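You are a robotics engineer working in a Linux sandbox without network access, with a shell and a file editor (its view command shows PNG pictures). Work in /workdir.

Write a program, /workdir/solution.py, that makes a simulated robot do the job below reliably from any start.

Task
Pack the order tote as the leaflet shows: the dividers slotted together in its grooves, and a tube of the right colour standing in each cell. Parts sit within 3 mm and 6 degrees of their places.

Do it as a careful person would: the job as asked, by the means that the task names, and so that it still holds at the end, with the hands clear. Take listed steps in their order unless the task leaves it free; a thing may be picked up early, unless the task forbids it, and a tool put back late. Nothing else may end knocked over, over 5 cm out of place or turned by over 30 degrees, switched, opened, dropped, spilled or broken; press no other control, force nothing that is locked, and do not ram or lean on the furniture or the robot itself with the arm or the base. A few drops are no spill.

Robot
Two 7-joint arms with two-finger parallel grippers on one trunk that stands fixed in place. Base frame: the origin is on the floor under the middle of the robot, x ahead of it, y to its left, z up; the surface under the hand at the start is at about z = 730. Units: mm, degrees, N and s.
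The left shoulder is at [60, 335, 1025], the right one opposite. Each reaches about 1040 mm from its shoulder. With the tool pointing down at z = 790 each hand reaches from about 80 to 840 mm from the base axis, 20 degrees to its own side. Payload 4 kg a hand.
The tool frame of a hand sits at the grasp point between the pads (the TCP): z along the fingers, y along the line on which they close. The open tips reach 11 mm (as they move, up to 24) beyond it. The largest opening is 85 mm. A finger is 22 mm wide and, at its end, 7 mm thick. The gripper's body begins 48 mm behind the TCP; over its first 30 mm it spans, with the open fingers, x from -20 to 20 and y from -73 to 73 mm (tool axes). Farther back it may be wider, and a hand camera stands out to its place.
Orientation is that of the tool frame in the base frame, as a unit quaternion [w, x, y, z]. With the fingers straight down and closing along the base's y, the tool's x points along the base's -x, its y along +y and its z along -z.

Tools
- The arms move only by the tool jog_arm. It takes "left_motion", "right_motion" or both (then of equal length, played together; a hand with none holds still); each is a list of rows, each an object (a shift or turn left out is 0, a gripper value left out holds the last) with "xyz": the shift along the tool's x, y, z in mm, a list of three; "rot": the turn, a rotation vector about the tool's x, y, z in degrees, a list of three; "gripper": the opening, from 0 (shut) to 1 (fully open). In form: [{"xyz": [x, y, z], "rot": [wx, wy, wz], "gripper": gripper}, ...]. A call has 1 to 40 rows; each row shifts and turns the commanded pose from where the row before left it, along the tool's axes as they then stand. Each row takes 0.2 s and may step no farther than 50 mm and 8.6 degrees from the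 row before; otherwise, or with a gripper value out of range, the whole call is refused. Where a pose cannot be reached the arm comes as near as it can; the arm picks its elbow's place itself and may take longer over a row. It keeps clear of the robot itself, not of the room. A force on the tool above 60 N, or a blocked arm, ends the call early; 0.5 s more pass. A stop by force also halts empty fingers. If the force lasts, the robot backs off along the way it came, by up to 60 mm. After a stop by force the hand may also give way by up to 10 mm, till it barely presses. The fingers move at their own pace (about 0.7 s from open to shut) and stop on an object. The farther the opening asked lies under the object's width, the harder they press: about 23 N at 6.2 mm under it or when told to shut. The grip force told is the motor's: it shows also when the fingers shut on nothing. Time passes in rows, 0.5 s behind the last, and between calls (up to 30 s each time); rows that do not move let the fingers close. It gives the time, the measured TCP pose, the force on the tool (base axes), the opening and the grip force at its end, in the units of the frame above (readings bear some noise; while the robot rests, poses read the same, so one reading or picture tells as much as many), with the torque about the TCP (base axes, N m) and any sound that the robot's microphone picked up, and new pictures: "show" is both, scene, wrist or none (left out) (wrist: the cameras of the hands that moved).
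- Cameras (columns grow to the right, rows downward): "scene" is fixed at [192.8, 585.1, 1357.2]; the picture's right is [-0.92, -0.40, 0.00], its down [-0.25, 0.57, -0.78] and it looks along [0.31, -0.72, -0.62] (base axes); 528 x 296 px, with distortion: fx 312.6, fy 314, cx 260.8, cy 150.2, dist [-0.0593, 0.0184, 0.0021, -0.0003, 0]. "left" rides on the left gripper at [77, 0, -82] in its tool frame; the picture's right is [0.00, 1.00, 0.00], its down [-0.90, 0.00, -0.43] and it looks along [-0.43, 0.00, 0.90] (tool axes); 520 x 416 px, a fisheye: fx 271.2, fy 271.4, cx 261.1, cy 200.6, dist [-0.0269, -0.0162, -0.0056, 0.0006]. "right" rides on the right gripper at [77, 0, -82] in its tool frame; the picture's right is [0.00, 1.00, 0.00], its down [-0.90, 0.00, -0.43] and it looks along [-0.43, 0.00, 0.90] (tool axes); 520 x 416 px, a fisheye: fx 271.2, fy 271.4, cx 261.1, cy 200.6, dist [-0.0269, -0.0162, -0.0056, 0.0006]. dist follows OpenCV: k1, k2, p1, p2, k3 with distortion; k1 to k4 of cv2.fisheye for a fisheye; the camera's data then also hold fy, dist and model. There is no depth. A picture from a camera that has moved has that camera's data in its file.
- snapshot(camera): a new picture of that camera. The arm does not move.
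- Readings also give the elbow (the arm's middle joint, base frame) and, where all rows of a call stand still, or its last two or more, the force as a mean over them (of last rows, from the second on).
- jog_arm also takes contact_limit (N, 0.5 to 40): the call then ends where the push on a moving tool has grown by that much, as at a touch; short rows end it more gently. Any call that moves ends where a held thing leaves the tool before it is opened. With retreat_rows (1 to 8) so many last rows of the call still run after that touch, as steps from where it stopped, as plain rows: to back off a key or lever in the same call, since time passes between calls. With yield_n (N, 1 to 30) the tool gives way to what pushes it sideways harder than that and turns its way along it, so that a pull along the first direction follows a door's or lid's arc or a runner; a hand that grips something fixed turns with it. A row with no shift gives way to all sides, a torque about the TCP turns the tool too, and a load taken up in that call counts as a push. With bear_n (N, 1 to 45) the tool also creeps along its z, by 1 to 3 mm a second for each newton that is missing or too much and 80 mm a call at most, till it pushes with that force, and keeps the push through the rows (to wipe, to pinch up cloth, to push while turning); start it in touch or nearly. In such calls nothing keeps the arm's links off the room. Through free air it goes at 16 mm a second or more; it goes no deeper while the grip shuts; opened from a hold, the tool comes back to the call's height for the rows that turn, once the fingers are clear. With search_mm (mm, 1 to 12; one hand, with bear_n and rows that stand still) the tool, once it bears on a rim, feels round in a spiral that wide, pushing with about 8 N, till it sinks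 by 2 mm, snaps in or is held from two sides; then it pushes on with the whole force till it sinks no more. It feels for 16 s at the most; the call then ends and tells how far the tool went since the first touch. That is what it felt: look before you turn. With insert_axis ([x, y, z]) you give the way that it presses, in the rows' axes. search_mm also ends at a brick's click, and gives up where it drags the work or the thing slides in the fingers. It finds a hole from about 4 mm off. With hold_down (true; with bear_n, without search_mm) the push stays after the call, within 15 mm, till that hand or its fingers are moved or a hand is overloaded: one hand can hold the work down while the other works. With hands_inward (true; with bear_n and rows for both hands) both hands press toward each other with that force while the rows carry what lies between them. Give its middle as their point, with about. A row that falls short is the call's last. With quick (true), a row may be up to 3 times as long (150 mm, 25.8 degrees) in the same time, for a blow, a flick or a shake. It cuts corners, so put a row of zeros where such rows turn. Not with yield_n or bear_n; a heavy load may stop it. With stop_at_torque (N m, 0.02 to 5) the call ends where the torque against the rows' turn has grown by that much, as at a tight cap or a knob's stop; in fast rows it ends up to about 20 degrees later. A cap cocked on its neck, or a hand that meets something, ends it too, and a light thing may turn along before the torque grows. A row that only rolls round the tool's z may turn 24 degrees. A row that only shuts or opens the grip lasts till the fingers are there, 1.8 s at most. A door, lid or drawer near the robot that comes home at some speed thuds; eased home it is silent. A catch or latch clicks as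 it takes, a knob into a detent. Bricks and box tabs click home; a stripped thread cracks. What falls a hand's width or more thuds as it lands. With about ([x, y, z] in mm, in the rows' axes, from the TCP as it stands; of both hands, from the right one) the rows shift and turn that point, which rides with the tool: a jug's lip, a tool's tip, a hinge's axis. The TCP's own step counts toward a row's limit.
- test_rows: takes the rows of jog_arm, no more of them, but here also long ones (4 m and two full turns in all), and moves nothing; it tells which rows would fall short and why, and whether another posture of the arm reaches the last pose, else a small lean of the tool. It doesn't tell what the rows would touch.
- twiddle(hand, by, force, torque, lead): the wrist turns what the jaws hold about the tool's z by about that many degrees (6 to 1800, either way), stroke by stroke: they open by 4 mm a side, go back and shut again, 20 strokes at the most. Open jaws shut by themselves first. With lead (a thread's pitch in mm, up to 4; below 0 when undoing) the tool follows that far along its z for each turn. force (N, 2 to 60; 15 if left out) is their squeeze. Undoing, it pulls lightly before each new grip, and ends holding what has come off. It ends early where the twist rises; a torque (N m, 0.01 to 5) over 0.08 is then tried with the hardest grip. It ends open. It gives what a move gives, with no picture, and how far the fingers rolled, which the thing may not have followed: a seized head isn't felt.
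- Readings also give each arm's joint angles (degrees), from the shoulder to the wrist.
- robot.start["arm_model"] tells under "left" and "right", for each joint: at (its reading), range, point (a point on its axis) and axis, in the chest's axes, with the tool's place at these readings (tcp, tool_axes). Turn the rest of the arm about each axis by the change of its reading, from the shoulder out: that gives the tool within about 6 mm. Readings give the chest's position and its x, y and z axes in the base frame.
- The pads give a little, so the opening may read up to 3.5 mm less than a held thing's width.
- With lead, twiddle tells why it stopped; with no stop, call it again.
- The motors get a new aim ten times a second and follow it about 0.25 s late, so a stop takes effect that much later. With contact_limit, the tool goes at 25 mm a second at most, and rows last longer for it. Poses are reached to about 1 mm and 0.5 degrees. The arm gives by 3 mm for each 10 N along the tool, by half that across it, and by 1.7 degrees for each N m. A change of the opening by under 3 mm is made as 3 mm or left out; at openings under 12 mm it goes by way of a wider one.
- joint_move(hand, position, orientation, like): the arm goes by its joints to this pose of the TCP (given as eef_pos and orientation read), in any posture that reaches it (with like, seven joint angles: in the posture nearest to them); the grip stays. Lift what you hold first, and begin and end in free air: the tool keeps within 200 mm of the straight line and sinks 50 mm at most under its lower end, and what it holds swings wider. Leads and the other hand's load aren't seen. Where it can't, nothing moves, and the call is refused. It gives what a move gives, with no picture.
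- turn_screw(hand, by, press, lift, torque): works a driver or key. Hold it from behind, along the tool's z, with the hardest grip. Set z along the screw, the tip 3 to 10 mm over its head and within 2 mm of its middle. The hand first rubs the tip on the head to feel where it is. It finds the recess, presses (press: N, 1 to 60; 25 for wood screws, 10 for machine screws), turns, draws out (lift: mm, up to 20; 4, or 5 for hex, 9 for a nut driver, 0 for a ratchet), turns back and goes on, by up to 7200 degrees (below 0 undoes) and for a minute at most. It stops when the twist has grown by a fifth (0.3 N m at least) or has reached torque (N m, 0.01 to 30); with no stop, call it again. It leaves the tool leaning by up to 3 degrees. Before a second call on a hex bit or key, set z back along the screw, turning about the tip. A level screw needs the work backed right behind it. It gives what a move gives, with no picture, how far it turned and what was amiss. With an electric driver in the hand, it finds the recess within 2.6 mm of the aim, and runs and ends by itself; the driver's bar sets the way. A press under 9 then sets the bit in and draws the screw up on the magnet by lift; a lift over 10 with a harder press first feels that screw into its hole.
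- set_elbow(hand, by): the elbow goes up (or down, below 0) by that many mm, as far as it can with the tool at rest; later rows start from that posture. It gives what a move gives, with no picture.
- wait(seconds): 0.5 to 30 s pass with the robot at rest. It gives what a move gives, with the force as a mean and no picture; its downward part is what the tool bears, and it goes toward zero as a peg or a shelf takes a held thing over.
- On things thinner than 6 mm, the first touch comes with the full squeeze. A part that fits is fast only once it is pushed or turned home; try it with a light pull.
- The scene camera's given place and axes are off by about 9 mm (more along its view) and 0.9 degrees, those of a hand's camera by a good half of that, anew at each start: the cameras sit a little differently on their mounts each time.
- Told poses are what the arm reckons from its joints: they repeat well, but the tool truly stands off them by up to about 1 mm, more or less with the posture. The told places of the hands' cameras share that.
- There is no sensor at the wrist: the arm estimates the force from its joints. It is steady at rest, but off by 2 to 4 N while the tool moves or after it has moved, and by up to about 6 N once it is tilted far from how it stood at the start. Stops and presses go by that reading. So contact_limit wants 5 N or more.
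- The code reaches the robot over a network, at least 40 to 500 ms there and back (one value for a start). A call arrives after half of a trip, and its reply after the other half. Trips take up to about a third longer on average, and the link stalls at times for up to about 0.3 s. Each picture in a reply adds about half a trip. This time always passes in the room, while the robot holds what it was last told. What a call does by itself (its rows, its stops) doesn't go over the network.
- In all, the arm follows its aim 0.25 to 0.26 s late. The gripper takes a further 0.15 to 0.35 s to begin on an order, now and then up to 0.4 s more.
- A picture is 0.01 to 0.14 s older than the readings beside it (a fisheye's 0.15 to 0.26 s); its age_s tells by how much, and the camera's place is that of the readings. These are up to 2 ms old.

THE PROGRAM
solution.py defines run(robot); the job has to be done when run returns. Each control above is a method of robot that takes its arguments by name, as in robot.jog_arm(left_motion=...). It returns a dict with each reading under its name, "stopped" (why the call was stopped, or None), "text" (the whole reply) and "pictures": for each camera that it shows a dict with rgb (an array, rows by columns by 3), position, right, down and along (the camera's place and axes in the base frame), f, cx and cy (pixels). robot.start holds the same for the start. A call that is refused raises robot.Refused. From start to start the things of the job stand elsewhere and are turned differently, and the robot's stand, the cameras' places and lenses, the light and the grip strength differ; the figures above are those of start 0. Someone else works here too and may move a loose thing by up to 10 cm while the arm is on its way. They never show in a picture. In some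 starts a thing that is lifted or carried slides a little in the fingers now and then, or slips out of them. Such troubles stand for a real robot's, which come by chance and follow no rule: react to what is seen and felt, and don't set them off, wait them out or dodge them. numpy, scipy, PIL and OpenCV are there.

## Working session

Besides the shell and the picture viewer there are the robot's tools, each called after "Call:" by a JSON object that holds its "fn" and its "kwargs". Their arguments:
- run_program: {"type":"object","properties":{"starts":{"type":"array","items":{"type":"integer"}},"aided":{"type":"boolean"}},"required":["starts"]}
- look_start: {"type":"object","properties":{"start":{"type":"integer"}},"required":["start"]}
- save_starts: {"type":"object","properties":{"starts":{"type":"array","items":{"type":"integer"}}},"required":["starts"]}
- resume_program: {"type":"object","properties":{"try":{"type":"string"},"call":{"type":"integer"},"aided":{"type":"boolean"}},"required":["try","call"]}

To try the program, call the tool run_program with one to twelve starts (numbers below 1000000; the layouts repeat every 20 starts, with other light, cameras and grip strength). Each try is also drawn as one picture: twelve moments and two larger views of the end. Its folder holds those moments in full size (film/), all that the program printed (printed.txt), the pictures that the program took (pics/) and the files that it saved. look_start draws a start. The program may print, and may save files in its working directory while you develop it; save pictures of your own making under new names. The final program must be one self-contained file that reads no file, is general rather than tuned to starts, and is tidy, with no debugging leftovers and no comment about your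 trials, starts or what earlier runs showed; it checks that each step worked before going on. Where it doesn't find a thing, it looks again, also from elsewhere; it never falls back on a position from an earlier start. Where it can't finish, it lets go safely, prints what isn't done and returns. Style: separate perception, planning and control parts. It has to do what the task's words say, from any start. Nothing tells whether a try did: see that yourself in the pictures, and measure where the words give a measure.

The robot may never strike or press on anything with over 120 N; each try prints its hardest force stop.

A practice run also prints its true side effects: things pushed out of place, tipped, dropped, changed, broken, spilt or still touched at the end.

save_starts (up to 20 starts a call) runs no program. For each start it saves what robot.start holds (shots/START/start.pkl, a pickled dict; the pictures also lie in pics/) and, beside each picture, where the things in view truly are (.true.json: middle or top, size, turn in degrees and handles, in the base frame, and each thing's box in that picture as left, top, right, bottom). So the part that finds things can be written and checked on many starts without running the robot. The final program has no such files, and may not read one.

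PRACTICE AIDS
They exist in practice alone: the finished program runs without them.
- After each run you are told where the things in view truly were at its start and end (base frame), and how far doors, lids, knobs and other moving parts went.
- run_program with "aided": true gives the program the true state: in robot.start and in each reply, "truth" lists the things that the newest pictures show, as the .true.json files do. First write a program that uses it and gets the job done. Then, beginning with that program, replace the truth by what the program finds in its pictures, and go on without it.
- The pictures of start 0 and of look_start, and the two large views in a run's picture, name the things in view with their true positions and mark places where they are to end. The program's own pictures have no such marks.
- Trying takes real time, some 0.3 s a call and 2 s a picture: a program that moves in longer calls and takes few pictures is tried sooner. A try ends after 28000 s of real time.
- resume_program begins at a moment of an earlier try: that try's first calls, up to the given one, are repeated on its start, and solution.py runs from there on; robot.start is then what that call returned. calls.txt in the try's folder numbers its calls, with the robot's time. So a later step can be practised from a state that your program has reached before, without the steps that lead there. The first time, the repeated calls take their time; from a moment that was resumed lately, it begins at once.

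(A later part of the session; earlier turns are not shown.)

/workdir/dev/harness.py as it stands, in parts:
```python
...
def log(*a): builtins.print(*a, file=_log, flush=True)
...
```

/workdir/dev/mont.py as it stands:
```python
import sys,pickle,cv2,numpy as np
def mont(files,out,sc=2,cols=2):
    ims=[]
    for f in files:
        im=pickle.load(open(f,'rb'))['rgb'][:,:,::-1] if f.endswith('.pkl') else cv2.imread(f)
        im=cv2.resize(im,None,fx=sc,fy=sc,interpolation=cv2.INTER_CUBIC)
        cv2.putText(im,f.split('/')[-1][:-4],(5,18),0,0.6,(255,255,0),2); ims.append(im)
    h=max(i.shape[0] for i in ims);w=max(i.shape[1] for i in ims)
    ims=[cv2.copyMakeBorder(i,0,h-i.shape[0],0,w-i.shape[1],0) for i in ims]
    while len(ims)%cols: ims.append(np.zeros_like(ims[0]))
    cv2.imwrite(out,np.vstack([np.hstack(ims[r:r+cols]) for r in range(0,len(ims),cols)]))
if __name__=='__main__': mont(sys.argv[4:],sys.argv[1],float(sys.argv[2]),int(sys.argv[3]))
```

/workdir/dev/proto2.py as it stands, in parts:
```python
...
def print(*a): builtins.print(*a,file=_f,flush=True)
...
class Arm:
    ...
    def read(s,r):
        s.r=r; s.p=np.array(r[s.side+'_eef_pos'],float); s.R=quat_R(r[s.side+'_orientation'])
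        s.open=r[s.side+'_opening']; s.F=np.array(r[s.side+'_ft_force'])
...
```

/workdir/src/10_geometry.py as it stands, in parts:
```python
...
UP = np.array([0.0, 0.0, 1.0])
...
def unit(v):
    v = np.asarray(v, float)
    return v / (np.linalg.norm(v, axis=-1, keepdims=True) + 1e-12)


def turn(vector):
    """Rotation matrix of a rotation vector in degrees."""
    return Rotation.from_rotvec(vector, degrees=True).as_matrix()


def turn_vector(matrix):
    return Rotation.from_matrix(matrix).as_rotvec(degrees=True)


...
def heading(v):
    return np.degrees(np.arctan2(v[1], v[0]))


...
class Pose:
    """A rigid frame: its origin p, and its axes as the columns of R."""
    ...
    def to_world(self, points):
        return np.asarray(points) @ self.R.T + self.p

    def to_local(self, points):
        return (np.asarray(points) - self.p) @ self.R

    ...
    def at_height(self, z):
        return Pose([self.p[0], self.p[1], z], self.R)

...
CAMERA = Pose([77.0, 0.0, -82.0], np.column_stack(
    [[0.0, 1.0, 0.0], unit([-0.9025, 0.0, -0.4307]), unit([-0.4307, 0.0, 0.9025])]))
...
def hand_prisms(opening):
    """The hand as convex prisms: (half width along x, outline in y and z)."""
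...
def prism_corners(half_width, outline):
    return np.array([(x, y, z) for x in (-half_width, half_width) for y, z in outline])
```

```bash
cd /workdir && grep -l SETBACK runs/009_*/log.txt; grep -h SETBACK runs/009_*/log.txt | head; cut -c1-140 runs/009_start9/log.txt; python3 dev/mont.py viz/a.png 0.85 5 runs/009_start17/v*.pkl
```

```text
runs/009_start1/log.txt
runs/009_start16/log.txt
runs/009_start18/log.txt
runs/009_start3/log.txt
runs/009_start5/log.txt
runs/009_start9/log.txt
SETBACK the right arm was stopped: stopped in row 1 (right hand): the arm was blocked (upper arm on something outside); the commanded pose is now the measured one
SETBACK the left hand cannot reach [ 392. -168.  909.]
SETBACK the left hand cannot reach [ 442. -168.  909.]
SETBACK the right arm was stopped: stopped in row 1 (right hand): the arm was blocked (upper arm on something outside); the commanded pose is now the measured one
SETBACK the right arm was stopped: stopped in row 1 (right hand): the arm was blocked (upper arm on something outside); the commanded pose is now the measured one
SETBACK the right arm was stopped: stopped in row 1 (right hand): the arm was blocked (upper arm on something outside); the commanded pose is now the measured one
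  #1 l joint_move t4 [ 399.8  380.4 1030. ] y90  o85.2 F [-1. -2. -1.] J [-11   6  -3 103   0  71  99]  
  #2 r joint_move t8 [ 399.8 -299.7 1030. ] y-90  o85.2 F [1. 2. 1.] J [  0   6  -5 103   1  71  84]  
  #3 r t10 [ 450.2   -0.8 1029.5] y-90  o85.2 F [ 1.  1. -1.] J [ 33  29 -12  71   6  80  45] PIC first 
  #4 r t13 [439.8 -71.1 936.5] y-90  o85.2 F [1. 1. 1.] J [ 26  27 -12  93   6  60  50] PIC cal 
  #5 r t19 [440.2  18.  945.6] y90  o85.2 F [-0. -3.  1.] J [  61   34   31   82  -18   69 -117] PIC cal 
  #6 r t23 [392.6 -68.4 908.8] y180 [20.  0. -0.] o85.2 F [0. 2. 0.] J [ 26  20   2 115 -30  41  -3] PIC cal 
  #7 r t26 [392.1  17.3 908.6] y-180 [-20.   0.   0.] o85.2 F [-1. -2.  1.] J [ 64  42  20  75   0  79 -47] PIC cal 
  #8 r t32 [419.9 -57.4 938. ] y-45 [  0. -20.   0.] o85.2 F [-2. -0. -0.] J [ 39  18  -9 111  27  41  68] PIC cal 
  #9 r t34 [460.5  54.4 999. ] y-10 [ -0. -25.   0.] o85.2 F [-0. -1.  0.] J [ 43  27 -17  87  34  58  96] PIC leaf 
  #10 r t36 [460.5 -76.  999.3] y-10 [ -0. -25.   0.] o85.2 F [-1.  0.  1.] J [ 29  14 -18 105  31  47 106] PIC leaf 
  #11 r t40 [ 350.3 -145.3 1019.2] y-90  o85.2 F [-0.  2.  1.] J [ 23   8 -10 104   1  69  56] PIC over 
  #12 r t43 [ 480.4 -256.  1018.6] y-90  o85.2 F [-1.  2.  0.] J [10 18  0 90  0 72 80] PIC over 
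  #13 r t44 [ 480.1 -255.8 1018.7] y-90  o85.2 F [-1.  2.  0.] J [10 18  0 90  0 72 80]  
  #14 r t46 [ 479.8 -254.5 1019.6] y-90  o85.2 F [-1. -1.  1.] J [10 18  0 90  0 72 80] PIC over 
  #15 r t48 [ 349.8 -365.  1019.2] y-90  o85.2 F [ 2. -0.  1.] J [ -2   0   6 112   0  68  97] PIC over 
  #16 r t50 [ 480.4 -475.  1019. ] y-90  o85.2 F [-1.  0.  1.] J [-12  20  11  87  -4  73 113] PIC over 
  #17 r t53 [ 405.1 -325.1  892.7] y-90  o85.2 F [ 1. -0.  1.] J [  6  17   7 119  -3  44  93] PIC rack 
  #18 r t55 [ 444.6 -325.   885.5] y-90 [ 0. 22. -0.] o85.2 F [-1. -0.  1.] J [ 5 36  7 91 -4 74 94] PIC rack 
  #19 r t57 [ 406.1 -360.9  865.9] y-90 [22. -0.  0.] o85.2 F [1. 2. 2.] J [-29  27  -8 116 -24  48 130] PIC rack 
  #20 r t62 [ 408.9 -361.7  872.1] y-89 [20. -1.  0.] o85.2 F [ 1. -1.  1.] J [-66  46 -71 115  30  50  74] PIC rack STOP  row 1 (right hand
SETBACK the right arm was stopped: stopped in row 1 (right hand): the arm was blocked (upper arm on something outside); the commanded pose i
  #21 r t65 [ 404.5 -281.7  904.4] y-90 [-22.  -0.   0.] o85.2 F [-1. -1. -1.] J [ -9  31 -49 112  44  70  28] PIC rack 
  #22 r t67 [ 399.6 -350.1 1030.4] y-90  o85.2 F [-0.  1.  0.] J [-58  16 -68 102  15  73  76]  
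  #23 l t70 [439.1  19.6 937.4] y90  o85.2 F [-2. -1. -0.] J [ 29  31 -15  87   9  63  44] PIC cal 
  #24 l t77 [439.6 -68.8 946.6] y-90  o85.2 F [-1. -2. -1.] J [  62   39   29   73  -19   73 -123] PIC cal 
  #25 l t81 [391.1 -67.7 909. ] y180 [20. -0.  0.] o85.2 F [ 1. -1. -0.] J [ 61  47  10  64   4  86 -54] PIC cal 
  #26 l t83 [391.6  18.  909.9] y180 [-20.  -0.   0.] o85.2 F [-1. -1. -0.] J [ 24  23 -11 110 -21  38 -18] PIC cal 
  #27 l t89 [419.8   6.8 939.1] y45 [ -0. -20.   0.] o85.2 F [-1. -1. -0.] J [ 34  24 -24 104  36  48  57] PIC cal 
  #28 l t92 [ 349.    94.7 1019.9] y90  o85.2 F [-1. -2. -0.] J [ 20  12 -23  99   5  70  46] PIC over 
  #29 l t95 [ 479.3  205.1 1019. ] y90  o85.2 F [-2. -1.  0.] J [  5  20 -16  88   6  73  68] PIC over 
  #30 l t97 [ 349.4  315.1 1019. ] y90  o85.2 F [ 1. -2. -1.] J [ -9   0 -12 112   0  68  88] PIC over 
  #31 l t100 [ 479.2  425.2 1019.2] y90  o85.2 F [-2. -2.  0.] J [-17  18  -5  90   2  72 101] PIC over 
  #32 l t101 [ 398.8  350.1 1029.2] y90  o85.2 F [ 1.  1. -2.] J [-12   6  -9 103   1  70  93]  
```

View /workdir/viz/a.png

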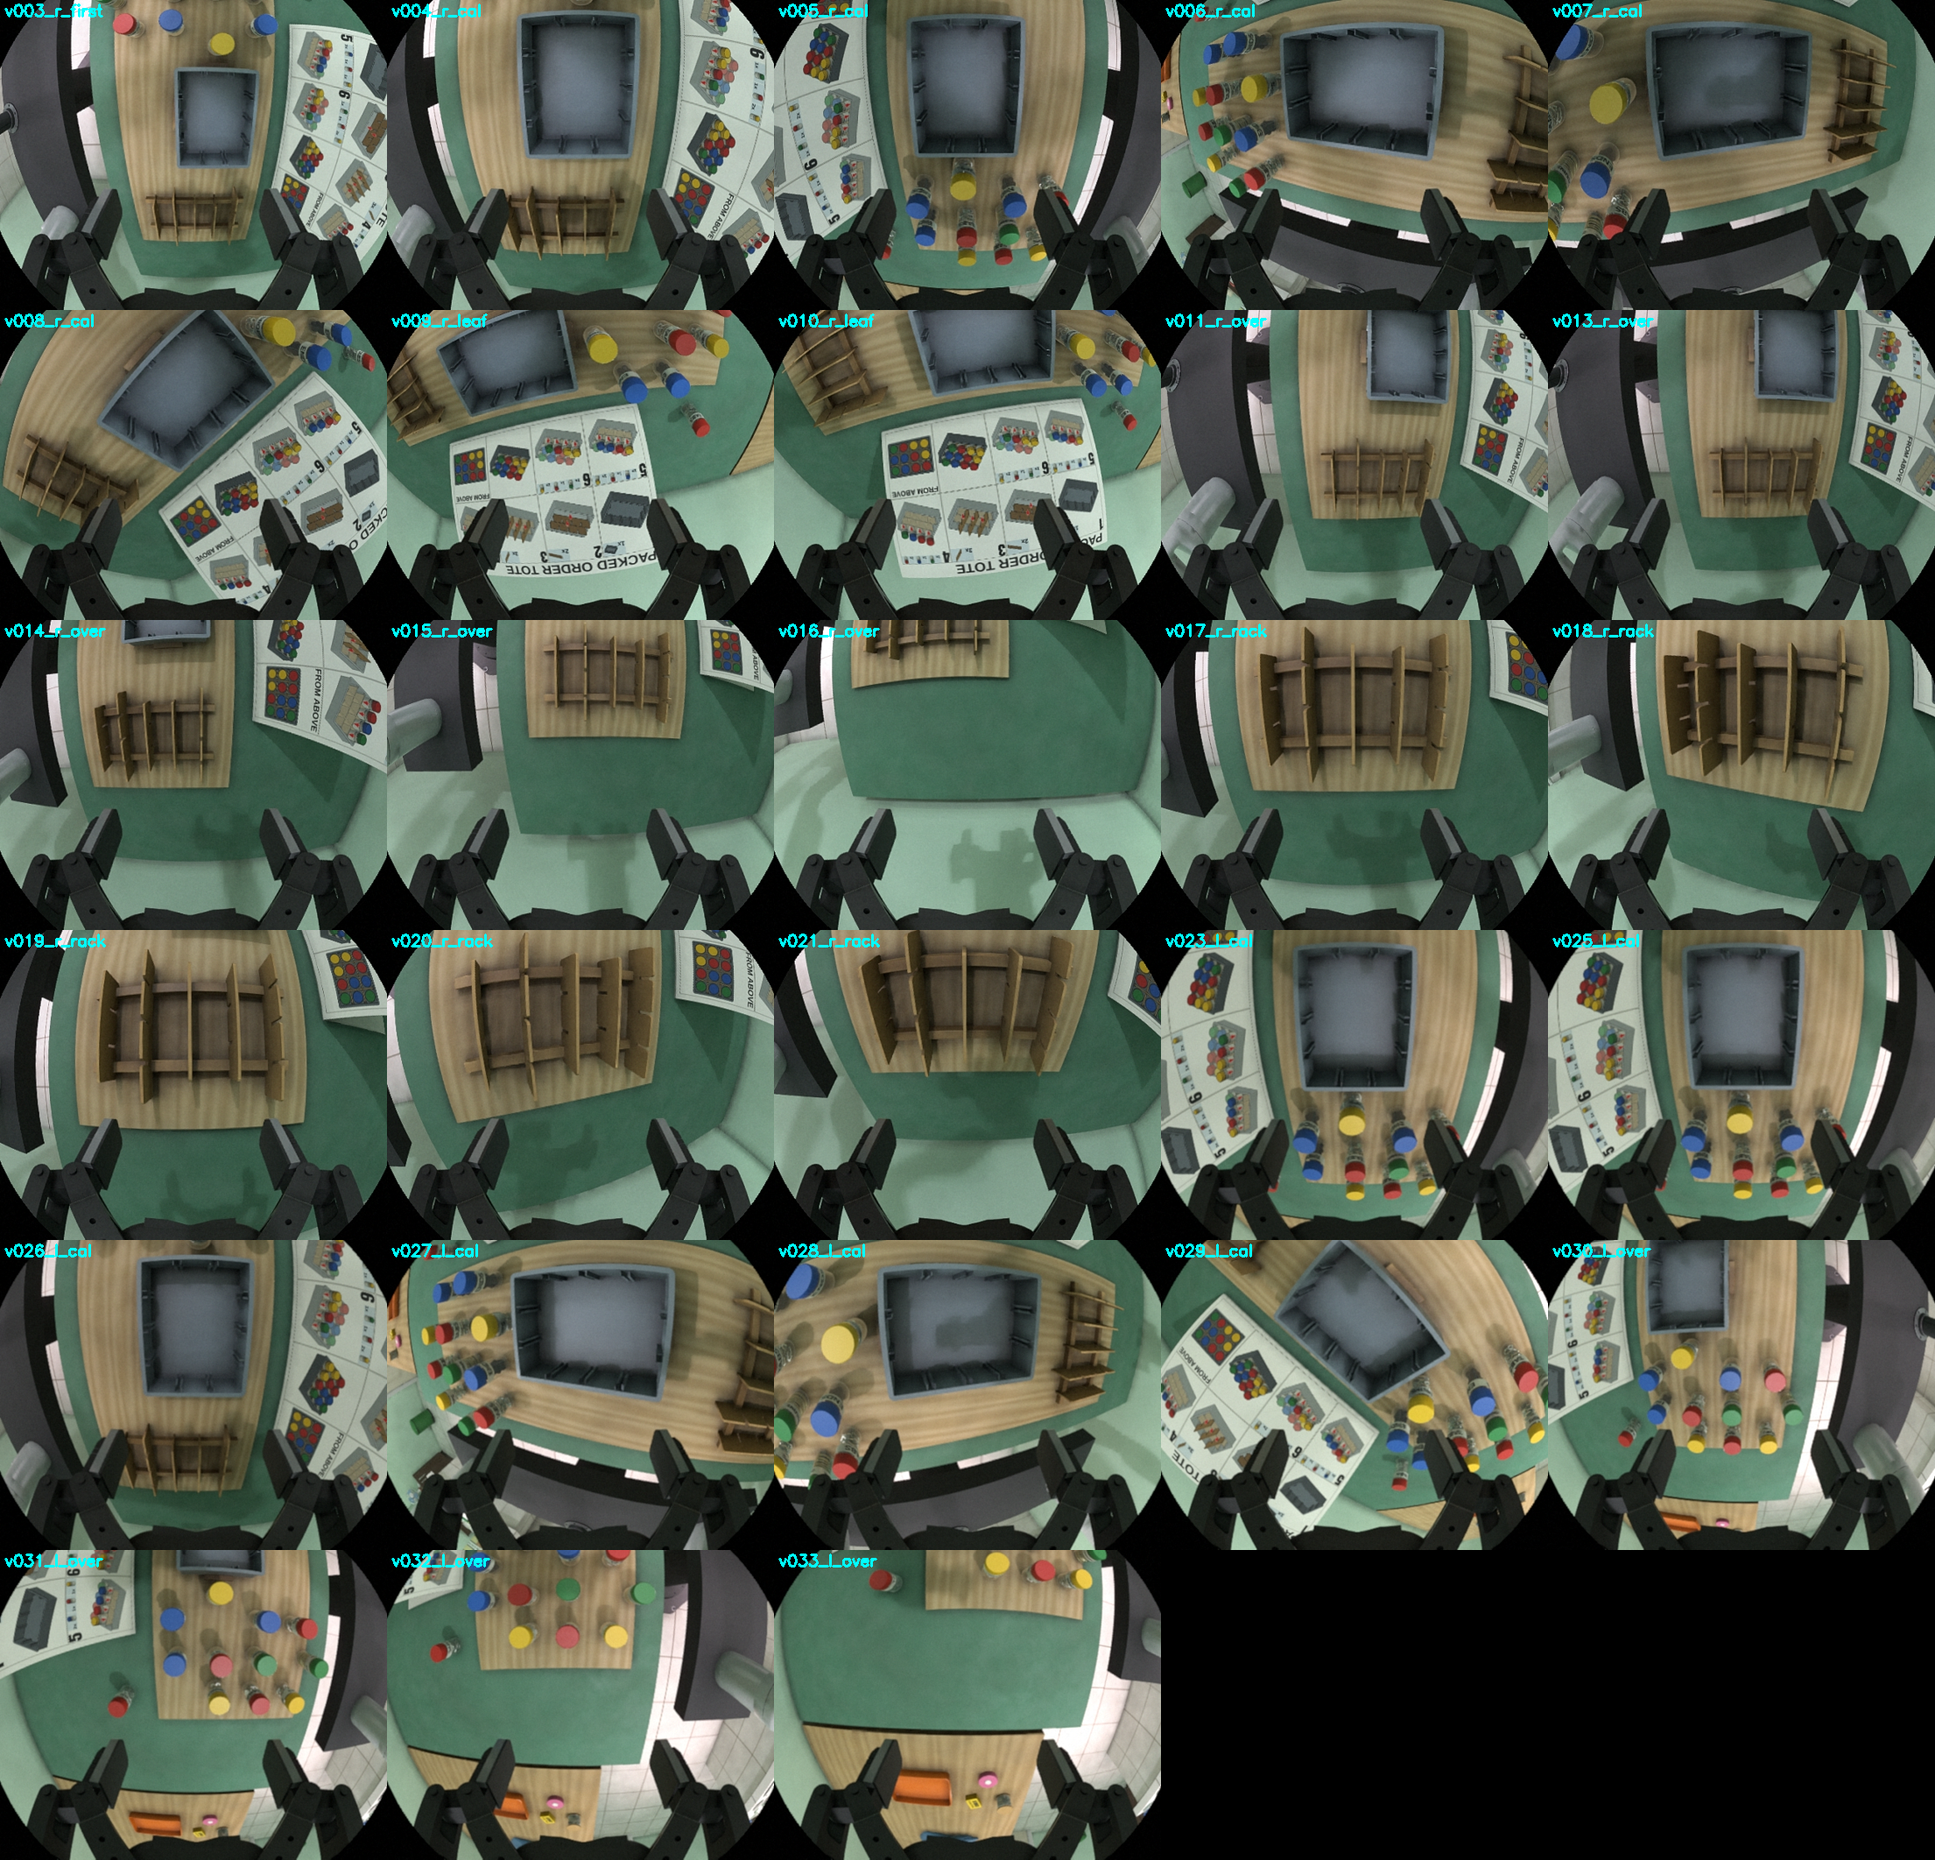

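```bash
cd /workdir
cat > src/20_views.py <<'E'
# ----------------------------------------------------------------------------------------------
# Perception: views and edge fitting
# ----------------------------------------------------------------------------------------------

BRIGHT = np.array([1.0, 1.0, 1.0]) / 3
BLUISH = np.array([-0.7, 0.0, 0.7])


class HandCamera:
    """What is learnt about a hand's camera: its true place on the hand and its colour cast."""

    def __init__(self):
        self.mount = CAMERA
        self.gain = np.ones(3, np.float32)


class View:
    """A fisheye picture with the pose of the hand that took it."""

    def __init__(self, picture, tcp, opening, camera):
        u, _, vt = np.linalg.svd(np.column_stack([picture["right"], picture["down"], picture["along"]]))
        self.tool = Pose(tcp, u @ vt @ CAMERA.R.T)
        self.camera, self.opening = camera, opening
        self.focal = np.array([picture["f"], picture.get("fy", picture["f"])])
        self.centre = np.array([picture["cx"], picture["cy"]])
        self.lens = np.r_[np.asarray(picture["dist"], float)[3::-1], 1.0]
        self.raw = cv2.GaussianBlur(np.asarray(picture["rgb"], np.float32), (0, 0), 0.7)
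        self.refresh()

    def refresh(self):
        """Takes over the camera's present calibration."""
        self.pose = self.tool @ self.camera.mount
        self.rgb = self.raw * self.camera.gain
        lit = ndimage.binary_fill_holes(cv2.blur(self.raw.max(2), (5, 5)) > 9)
        v, u = np.indices(lit.shape)
        clear = (lit & (np.hypot(u - self.centre[0], v - self.centre[1]) < 272)).astype(np.uint8)
        for prism in hand_prisms(self.opening):
            corners = self.project(self.tool.to_world(prism_corners(*prism)))
            cv2.fillConvexPoly(clear, cv2.convexHull(corners.astype(np.int32)), 0)
        margin = 31 if self.camera.mount is CAMERA else 9
        self.clear = cv2.erode(clear, np.ones((margin, margin), np.uint8)).astype(np.float32)

    def project(self, points, pose=None):
        q = (pose or self.pose).to_local(points)
        radius = np.hypot(q[..., 0], q[..., 1]) + 1e-9
        angle = np.minimum(np.arctan2(radius, q[..., 2]), 1.25)
        scale = angle * np.polyval(self.lens, angle ** 2) / radius
        return q[..., :2] * scale[..., None] * self.focal + self.centre

    def rays(self, pixels):
        q = (np.asarray(pixels, float) - self.centre) / self.focal
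        radius = np.linalg.norm(q, axis=-1, keepdims=True) + 1e-9
        angle = radius
        for _ in range(8):
            angle = radius / np.polyval(self.lens, angle ** 2)
        return np.concatenate([q * np.sin(angle) / radius, np.cos(angle)], -1) @ self.pose.R.T

    def on_plane(self, pixels, point, normal=UP):
        rays = self.rays(pixels)
        return self.pose.p + rays * ((point - self.pose.p) @ normal / (rays @ normal))[..., None]

    def sees(self, points):
        return sample(self.clear, self.project(points)) > 0.99


def sample(image, pixels):
    """The image's values at any array of pixel places; zero outside of it."""
    flat = np.asarray(pixels, np.float32).reshape(-1, 2)
    padded = np.zeros((-(-max(len(flat), 1) // 4096) * 4096, 2), np.float32)
    padded[:len(flat)] = flat
    values = cv2.remap(image, padded.reshape(-1, 4096, 2), None, cv2.INTER_LINEAR)
    return values.reshape(len(padded), -1)[:len(flat)].reshape(np.shape(pixels)[:-1] + image.shape[2:])


def plane_grid(frame, half_x, half_y, pitch):
    """Points of a frame's x-y plane, indexed by x and then y."""
    x, y = np.meshgrid(np.arange(-half_x, half_x + 1e-6, pitch), np.arange(-half_y, half_y + 1e-6, pitch),
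                       indexing="ij")
    return frame.to_world(np.stack([x, y, np.zeros_like(x)], -1))


@dataclass
class Edges:
    """Points on a thing's edges in its own frame. The colour mix should rise toward one side."""

    points: np.ndarray
    tangents: np.ndarray
    toward: np.ndarray
    mix: np.ndarray

    @staticmethod
    def line(start, end, toward, mix, spacing=5.0):
        start, end = np.asarray(start, float), np.asarray(end, float)
        count = max(2, int(np.linalg.norm(end - start) / spacing) + 1)
        return Edges(np.linspace(start, end, count), *(np.tile(v, (count, 1)) for v in
                                                        (unit(end - start), np.asarray(toward, float), mix)))

    @staticmethod
    def join(parts):
        return Edges(*(np.vstack(column) for column in zip(*(vars(part).values() for part in parts))))

    def where(self, keep):
        return Edges(*(column[keep] for column in vars(self).values()))


@dataclass
class Match:
    """Where a view shows a thing's edge points: pixels on the edges, their normals, and how many were sought."""

    view: View
    points: np.ndarray
    pixels: np.ndarray
    normals: np.ndarray
    sought: int

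    def misfit(self, pose, camera_pose=None):
        return ((self.view.project(pose.to_world(self.points), camera_pose) - self.pixels) * self.normals).sum(1)


def match_edges(view, pose, edges, reach, least=0.035):
    """Looks across each edge point, up to reach pixels, for the colour step that it should make."""
    edges = edges.where(view.sees(pose.to_world(edges.points)))
    pixels = view.project(pose.to_world(edges.points))
    along = unit(view.project(pose.to_world(edges.points + 0.3 * edges.tangents)) - pixels)
    normals = along[:, ::-1] * [-1.0, 1.0]
    side = ((view.project(pose.to_world(edges.points + 0.3 * edges.toward)) - pixels) * normals).sum(1)
    normals *= np.where(side < 0, -1.0, 1.0)[:, None]
    offsets = np.arange(-reach - 1.5, reach + 1.51, 0.5)
    spots = (pixels[:, None, None] + offsets[:, None, None] * normals[:, None, None]
             + np.arange(-2.0, 2.1)[:, None] * along[:, None, None])
    colours = sample(view.rgb, spots).mean(2)
    profile = (colours * edges.mix[:, None]).sum(2) / (colours.mean((1, 2))[:, None] + 10)
    step, offsets = profile[:, 4:] - profile[:, :-4], offsets[2:-2]
    peaks = (step[:, 1:-1] >= step[:, :-2]) & (step[:, 1:-1] > step[:, 2:])
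    merit = np.where(peaks, step[:, 1:-1] * (1 - 0.5 * (offsets[1:-1] / reach) ** 2), 0)
    best, rows = merit.argmax(1) + 1, np.arange(len(pixels))
    before, top, after = (step[rows, best + k] for k in (-1, 0, 1))
    shift = offsets[best] + 0.25 * (before - after) / np.minimum(before - 2 * top + after, -1e-9)
    found = merit[rows, best - 1] > least
    return Match(view, edges.points[found], (pixels + shift[:, None] * normals)[found], normals[found], len(pixels))


def nudged(pose, change):
    """A pose shifted and turned about its own origin, both in base axes."""
    return Pose(pose.p + change[:3], turn(change[3:]) @ pose.R)


SLIDE = np.eye(6)[[0, 1, 5]]
SLIDE_AND_RISE = np.eye(6)[[0, 1, 2, 5]]
ANY_MOVE = np.eye(6)


def fit_pose(views, outline, pose, freedom, reaches=(6, 4, 2.5)):
    """Moves a thing within its freedom till outline(view, pose) lies on the views' edges.

    Gives the pose and the share of the edge points in sight that bear it out.
    """
    for reach in reaches:
        matches = [match_edges(view, pose, outline(view, pose), reach) for view in views]

        def misfit(at):
            return np.concatenate([match.misfit(at) for match in matches])

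        for scale in (reach / 2, reach / 3, reach / 4):
            errors = misfit(pose)
            slopes = np.column_stack([(misfit(nudged(pose, 0.05 * move)) - errors) / 0.05 for move in freedom])
            weighted = slopes.T / (1 + (errors / scale) ** 2)
            change = np.linalg.solve(weighted @ slopes + 0.3 * np.eye(len(freedom)), -weighted @ errors)
            pose = nudged(pose, change @ freedom)
    sought = sum(match.sought for match in matches)
    return pose, np.count_nonzero(np.abs(misfit(pose)) < 1.0) / max(sought, 12)


E
cat > src/21_tote.py <<'E'
# ----------------------------------------------------------------------------------------------
# Perception: the tote, and the cameras' calibration on it
# ----------------------------------------------------------------------------------------------


def rim_edges(view, tote):
    """The rim's inner and outer edges. The tote's frame lies in the middle of its rim."""
    eye, parts = tote.to_local(view.pose.p), []
    for axis, side in itertools.product((0, 1), (-1.0, 1.0)):
        out, along = side * np.eye(3)[axis], np.eye(3)[1 - axis] * (TOTE_INNER[1 - axis] - 4)
        inner, outer = out * TOTE_INNER[axis], out * TOTE_OUTER[axis]
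        parts.append(Edges.line(inner - along, inner + along, out, BRIGHT))
        wall_in_sight = (eye - outer) @ out / eye[2]
        if not -0.02 < wall_in_sight < 0.1:
            parts.append(Edges.line(outer - along, outer + along, -out, BRIGHT if wall_in_sight > 0 else BLUISH))
    return Edges.join(parts)


def search_tote(view, middle, span, yaws):
    """The best place for the rim within span of a point: a bluish band with darker inside and warmer outside."""
    pitch, best = 2.0, (-np.inf, None)
    for yaw in yaws:
        frame = Pose(middle, turn(yaw * UP))
        pixels = view.project(plane_grid(frame, span + 100, span + 100, pitch))
        colours, clear = sample(view.rgb, pixels), sample(view.clear, pixels)
        light = colours @ BRIGHT + 10
        blue = np.clip(colours @ BLUISH / light * 5 + 0.5, 0, 1) * clear
        light, sides = np.log(light), []
        for axis, side in itertools.product((0, 1), (-1, 1)):
            def band(image, distance):
                return np.roll(image, -side * int(round(distance / pitch)), axis)

            rim = (TOTE_INNER[axis] + TOTE_OUTER[axis]) / 2
            darker = np.clip(band(light, rim) - band(light, rim - 6), 0, 0.3) / 0.3
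            apart = np.maximum(1 - band(blue, rim + 6), np.clip(band(light, rim) - band(light, rim + 6), 0, 0.3) / 0.3)
            merit = band(blue, rim) * (darker + apart * band(clear, rim + 6)) / 2
            sides.append(ndimage.uniform_filter1d(merit, int(2 * TOTE_INNER[1 - axis] / pitch), 1 - axis))
        border = int(100 / pitch)
        merit = (np.sqrt(np.maximum(sides, 0)).mean(0) ** 2)[border:-border, border:-border]
        i, j = np.unravel_index(merit.argmax(), merit.shape)
        if merit[i, j] > best[0]:
            best = merit[i, j], Pose(frame.to_world([i * pitch - span, j * pitch - span, 0]), frame.R)
    return best[1], best[0]


def find_tote(view, middle, span, yaws, freedom=SLIDE):
    """The tote near a point, or None."""
    tote, merit = search_tote(view, middle, span, yaws)
    tote, support = fit_pose([view], rim_edges, tote, freedom, (7, 5, 3, 2.5))
    return tote if merit > 0.3 and support > 0.5 else None


def calibrate(camera, views, tote):
    """Finds the camera's true mount and the tote from views of it. Gives the tote, or None if they disagree."""
    yaws = heading(tote.R[:, 0]) + np.array([-3.0, 0.0, 3.0])
    seen = [(view, find_tote(view, tote.p, 30, yaws, SLIDE_AND_RISE)) for view in views]
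    views = [view for view, pose in seen if pose]
    matches = [match_edges(view, pose, rim_edges(view, pose), 2.5) for view, pose in seen if pose]
    if len(views) < 4:
        return None

    def unpack(x):
        return nudged(tote, x[:4] @ SLIDE_AND_RISE), nudged(CAMERA, x[4:])

    def misfit(x):
        pose, mount = unpack(x)
        return np.concatenate([m.misfit(pose, m.view.tool @ mount) for m in matches] + [x[4:7] / 5, x[7:] / 0.6])

    x = least_squares(misfit, np.zeros(10), loss="soft_l1").x
    for _ in range(2):
        x = least_squares(misfit, x, loss="cauchy", f_scale=0.7).x
        pose, camera.mount = unpack(x)
        for view in views:
            view.refresh()
        matches = [match_edges(view, pose, rim_edges(view, pose), 2.5) for view in views]
    agreeing = sum(np.count_nonzero(np.abs(m.misfit(pose)) < 1.2) > 0.5 * m.sought for m in matches)
    return pose if agreeing >= 4 else None


E
cat > src/05_parts.py <<'E'
# ----------------------------------------------------------------------------------------------
# The parts
# ----------------------------------------------------------------------------------------------

TABLE_Z = 730.0
TOTE_INNER, TOTE_OUTER = (61.5, 82.5), (67.5, 88.5)     # half sizes of the rim
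TOTE_DEPTH = 48.0
RIM_OVER_BOARD, RIM_OVER_TABLE = 52.0, 61.0
PITCH = 42.0
DIVIDER_LENGTH = {"long": 162.0, "short": 120.0}
DIVIDER_HEIGHT, DIVIDER_THICKNESS = 48.0, 3.0
TUBE_RADIUS, TUBE_LENGTH, CAP_LENGTH = 17.0, 76.0, 20.0


E
cat > dev/lab.py <<'E'
import glob,pickle,sys,time,os,re
exec(''.join(open(f).read() for f in sorted(glob.glob('/workdir/src/*.py'))))
np.set_printoptions(suppress=True,precision=2,linewidth=200)
S9=[1,2,3,5,8,9,11,13,16,17,18,19]
def load(f): return pickle.load(open(f,'rb'))
def mkview(f,cam):
    p=load(f); v=View(p,p['tcp'],p['open'],cam); v.name=os.path.basename(f)[:-4]; v.truth=p.get('truth'); return v
def views(d,pat,cam): return [mkview(f,cam) for f in sorted(glob.glob(f'/workdir/runs/{d}/v*_{pat}.pkl'))]
def canvas(v,sc=2,g=1.2): return cv2.resize(np.clip(v.rgb[:,:,::-1]*g,0,255).astype(np.uint8),None,fx=sc,fy=sc,interpolation=cv2.INTER_CUBIC)
def dots(im,uv,c,sc=2,r=1):
    for u in np.reshape(uv,(-1,2)): cv2.circle(im,tuple((np.clip((u+.5)*sc-.5,-9999,9999)*16).round().astype(int).tolist()),r*16,c,-1,cv2.LINE_AA,4)
def sheet(ims,cols,out='/workdir/viz/a.png'):
    ims=list(ims)
    while len(ims)%cols: ims.append(np.zeros_like(ims[0]))
    cv2.imwrite(out,np.vstack([np.hstack(ims[r:r+cols]) for r in range(0,len(ims),cols)]))
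E
cat > /tmp/t.py <<'E'
exec(open('/workdir/dev/lab.py').read())
cal={}
for s in S9:
    d=f'009_start{s}'; cr,cl=HandCamera(),HandCamera(); t0=time.time()
    v=views(d,'r_first',cr)[0]; T=np.mean([t['centre'] for t in v.truth if 'divider' in t['name']],0)[:2]+[35,250]
    tote,m=search_tote(v,np.array([450,0,791.]),250,np.arange(-90,90,4))
    tote=find_tote(v,tote.p,10,heading(tote.R[:,0])+np.array([-2,0,2]),SLIDE_AND_RISE); t1=time.time()
    print(s,'first %.2f'%m,tote.p-[*T,791],end=' ')
    tote=tote.at_height(791)
    for side,c in (('r',cr),('l',cl)):
        vs=views(d,side+'_cal',c); t=calibrate(c,vs,tote)
        if t is None: print(side,'FAIL'); continue
        print('\n    ',side,len(vs),t.p-[*T,791],'%.2f'%heading(t.R[:,0]),'| mount',c.mount.p-CAMERA.p,turn_vector(c.mount.R@CAMERA.R.T),'sup',np.array([fit_pose([v],rim_edges,t,SLIDE,(2.5,))[1] for v in vs]).min().round(2),'dev',np.abs([fit_pose([v],rim_edges,t,SLIDE)[0].p-t.p for v in vs]).max().round(2),end='')
        cal[s,side]=(c.mount.p,c.mount.R,t.p,t.R)
    print('  t %.1f %.1f'%(t1-t0,time.time()-t1))
pickle.dump(cal,open('/workdir/dev/cal9.pkl','wb'))
E
python3 /tmp/t.py
```

```text
1 first 0.87 [-5.22  5.45  4.71] 
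     r 5 [0.09 0.15 1.28] 0.58 | mount [-3.04  3.77  4.18] [-0.15 -0.36 -0.63] sup 0.99 dev 0.09
     l 5 [0.16 0.58 2.07] -0.01 | mount [-8.04 -2.85  5.88] [ 0.12 -0.    0.21] sup 0.98 dev 0.15  t 0.7 0.9
2 first 0.74 [ 0.91 -3.75  0.96] 
     r 6 [0.53 0.36 2.01] 0.08 | mount [ 1.93  1.52 -3.17] [ 0.37  0.37 -0.22] sup 0.99 dev 0.28
     l 6 [-0.43  1.24  1.82] -0.23 | mount [ 0.58  1.53 -3.76] [-0.53 -0.3   0.56] sup 0.95 dev 0.38  t 0.6 1.0
3 first 0.71 [0.42 3.33 8.76] 
     r 6 [0.14 0.13 1.75] -1.38 | mount [-2.82  0.87  7.15] [0.12 0.01 1.45] sup 0.91 dev 0.36
     l 6 [-0.06 -0.11  2.06] 0.08 | mount [-6.64  1.88  8.03] [0.25 0.51 0.03] sup 0.98 dev 0.32  t 0.6 1.0
5 first 0.63 [5.18 8.28 8.24] 
     r 5 [0.98 1.21 2.13] 0.23 | mount [-5.98 -4.43  6.93] [-0.11 -0.23 -0.08] sup 0.99 dev 0.17
     l 6 [-0.47  0.19  1.54] 0.38 | mount [ 0.33 -2.03  3.43] [-0.73  0.04 -0.29] sup 0.99 dev 0.14  t 0.6 0.9
8 first 0.42 [-2.21 -2.26 -1.78] 
     r 5 [-0.01  0.56  1.45] -1.01 | mount [ 1.85  2.45 -3.82] [-0.13  0.27  1.36] sup 0.98 dev 0.21
     l 6 [-0.01  0.59  1.91] 0.57 | mount [ 0.88 -1.14  7.58] [ 0.01 -0.92 -1.22] sup 0.96 dev 0.3  t 0.6 0.9
9 first 0.78 [ 1.9   6.26 10.34] 
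     r 5 [0.42 0.1  1.91] 0.43 | mount [-5.51 -0.02  8.66] [ 0.11 -0.07 -0.03] sup 0.99 dev 0.18
     l 5 [ 0.14 -0.35  1.9 ] 0.09 | mount [-5.86  2.09  7.07] [-0.14  0.03  0.13] sup 0.99 dev 0.18  t 0.6 0.9Traceback (most recent call last):
  File "/tmp/t.py", line 8, in <module>
    print(s,'first %.2f'%m,tote.p-[*T,791],end=' ')
                           ^^^^^^
AttributeError: 'NoneType' object has no attribute 'p'
```

```bash
cd /workdir && cat > /tmp/t.py <<'E'
exec(open('/workdir/dev/lab.py').read())
out=[]
for s in S9:
    d=f'009_start{s}'
    for side in 'rl':
        c=HandCamera(); vs=views(d,side+'_cal',c)
        T=np.mean([t['centre'] for t in vs[0].truth if 'divider' in t['name']] or [t['centre'] for t in views(d,'r_rack',c)[0].truth if 'divider' in t['name']],0)[:2]+[35,250] if side=='r' else T
        if side=='r': T=np.mean([t['centre'] for t in views(d,'r_rack',c)[0].truth if 'divider' in t['name']],0)[:2]+[35,250]
        tote=calibrate(c,vs,Pose([*T,791]))
        allv=views(d,side+'_*',c); ms=[]
        for v in allv:
            if v.sees(tote.to_world(rim_edges(v,tote).points)).mean()<0.6 or np.linalg.norm(v.pose.p[:2]-T)>230: continue
            p,sup=fit_pose([v],rim_edges,tote,SLIDE_AND_RISE)
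            if sup>0.6: ms.append(match_edges(v,p,rim_edges(v,p),2.5))
        def res(x):
            pose,m=nudged(Pose([*T,791]),x[:4]@SLIDE_AND_RISE),nudged(CAMERA,x[4:10]); r=[]
            for k in ms:
                P=k.points.copy(); a=np.abs(k.points)
                for j,(ax,h) in enumerate(((0,61.5),(1,82.5),(0,67.5),(1,88.5))): P[:,ax]+=np.sign(P[:,ax])*(np.abs(a[:,ax]-h)<1e-6)*x[10+j]
                r.append(((k.view.project(pose.to_world(P),k.view.tool@m)-k.pixels)*k.normals).sum(1))
            return np.concatenate(r)
        r=least_squares(res,np.zeros(14),loss='soft_l1'); x=r.x; out.append(x)
        print(s,side,len(ms),'tote',x[:4],'mount',x[4:7].round(1),x[7:10],'dims',x[10:],'%.2f'%np.median(np.abs(r.fun)))
out=np.array(out); print(out.mean(0),'\n',out.std(0))
E
python3 /tmp/t.py
```

```text
1 r 11 tote [ 0.07  0.15  1.44 -0.06] mount [-3.   3.8  3.1] [-0.23 -0.34  0.02] dims [0.34 0.34 0.18 0.21] 0.17
1 l 6 tote [0.15 0.57 2.07 0.04] mount [-8.2 -2.7  5.8] [0.17 0.03 0.15] dims [ 0.09  0.08 -0.05  0.02] 0.14
2 r 10 tote [0.53 0.39 1.92 0.04] mount [ 1.9  1.8 -3.9] [ 0.44  0.4  -0.19] dims [0.33 0.37 0.13 0.16] 0.15
2 l 7 tote [-0.49  1.22  1.71  0.13] mount [ 0.4  2.2 -4.6] [-0.33 -0.22  0.19] dims [0.3  0.33 0.2  0.3 ] 0.20
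3 r 10 tote [ 0.09  0.11  1.67 -0.11] mount [-2.3 -0.3  6.9] [-0.02 -0.11  0.14] dims [0.17 0.19 0.11 0.15] 0.19
3 l 8 tote [-0.08 -0.12  2.03  0.11] mount [-6.6  2.1  7.5] [ 0.31  0.5  -0.  ] dims [0.2  0.29 0.07 0.13] 0.17
5 r 9 tote [1.03 1.15 2.28 0.06] mount [-5.9 -3.2  6.1] [ 0.16 -0.2   0.08] dims [0.31 0.29 0.12 0.17] 0.16
5 l 7 tote [-0.5   0.19  1.48  0.14] mount [ 0.1 -1.5  3.1] [-0.63  0.11 -0.05] dims [0.07 0.12 0.07 0.15] 0.13
8 r 10 tote [ 0.    0.52  1.51 -0.06] mount [ 2.   2.6 -4.7] [0.03 0.28 0.38] dims [0.21 0.24 0.17 0.25] 0.18
8 l 7 tote [-0.01  0.6   1.85  0.16] mount [ 1.  -0.9  7.3] [ 0.02 -0.93 -0.81] dims [0.14 0.19 0.03 0.08] 0.20
9 r 9 tote [ 0.46  0.11  1.99 -0.08] mount [-5.2  0.9  8. ] [ 0.28 -0.12  0.46] dims [0.29 0.31 0.06 0.12] 0.15
9 l 6 tote [ 0.15 -0.34  1.83 -0.26] mount [-5.9  2.3  6.9] [-0.11  0.04  0.47] dims [0.18 0.13 0.01 0.06] 0.15Traceback (most recent call last):
  File "/tmp/t.py", line 12, in <module>
    if v.sees(tote.to_world(rim_edges(v,tote).points)).mean()<0.6 or np.linalg.norm(v.pose.p[:2]-T)>230: continue
              ^^^^^^^^^^^^^
AttributeError: 'NoneType' object has no attribute 'to_world'
```

```bash
cd /workdir && cat > /tmp/t.py <<'E'
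exec(open('/workdir/dev/lab.py').read())
d='009_start11'; c=HandCamera(); vs=views(d,'r_cal',c); ims=[]
for v in vs:
    t,m=search_tote(v,np.array([540,75,791.]),30,[-3,0,3]); t2,sup=fit_pose([v],rim_edges,t,SLIDE_AND_RISE,(7,5,3,2.5))
    print(v.name,t.p,m,t2.p,sup); im=canvas(v,1.3); dots(im,v.project(t2.to_world(rim_edges(v,t2).points)),(0,0,255),1.3); ims.append(im)
sheet(ims,3)
E
python3 /tmp/t.py
```

```text
v006_r_cal [536.  73. 791.] 0.21671691552646768 [536.88  78.48 786.28] 1.0
v007_r_cal [544.31  69.22 791.  ] 0.2213812716983842 [545.07  69.82 787.04] 1.0
v008_r_cal [546.  79. 791.] 0.30097230857510865 [545.06  80.49 787.87] 0.9866071428571429
v009_r_cal [546.  83. 791.] 0.20194189776862145 [544.88  75.95 785.41] 1.0
v010_r_cal [534.  69. 791.] 0.18373368659731013 [538.11  74.29 784.36] 0.995475113122172
```

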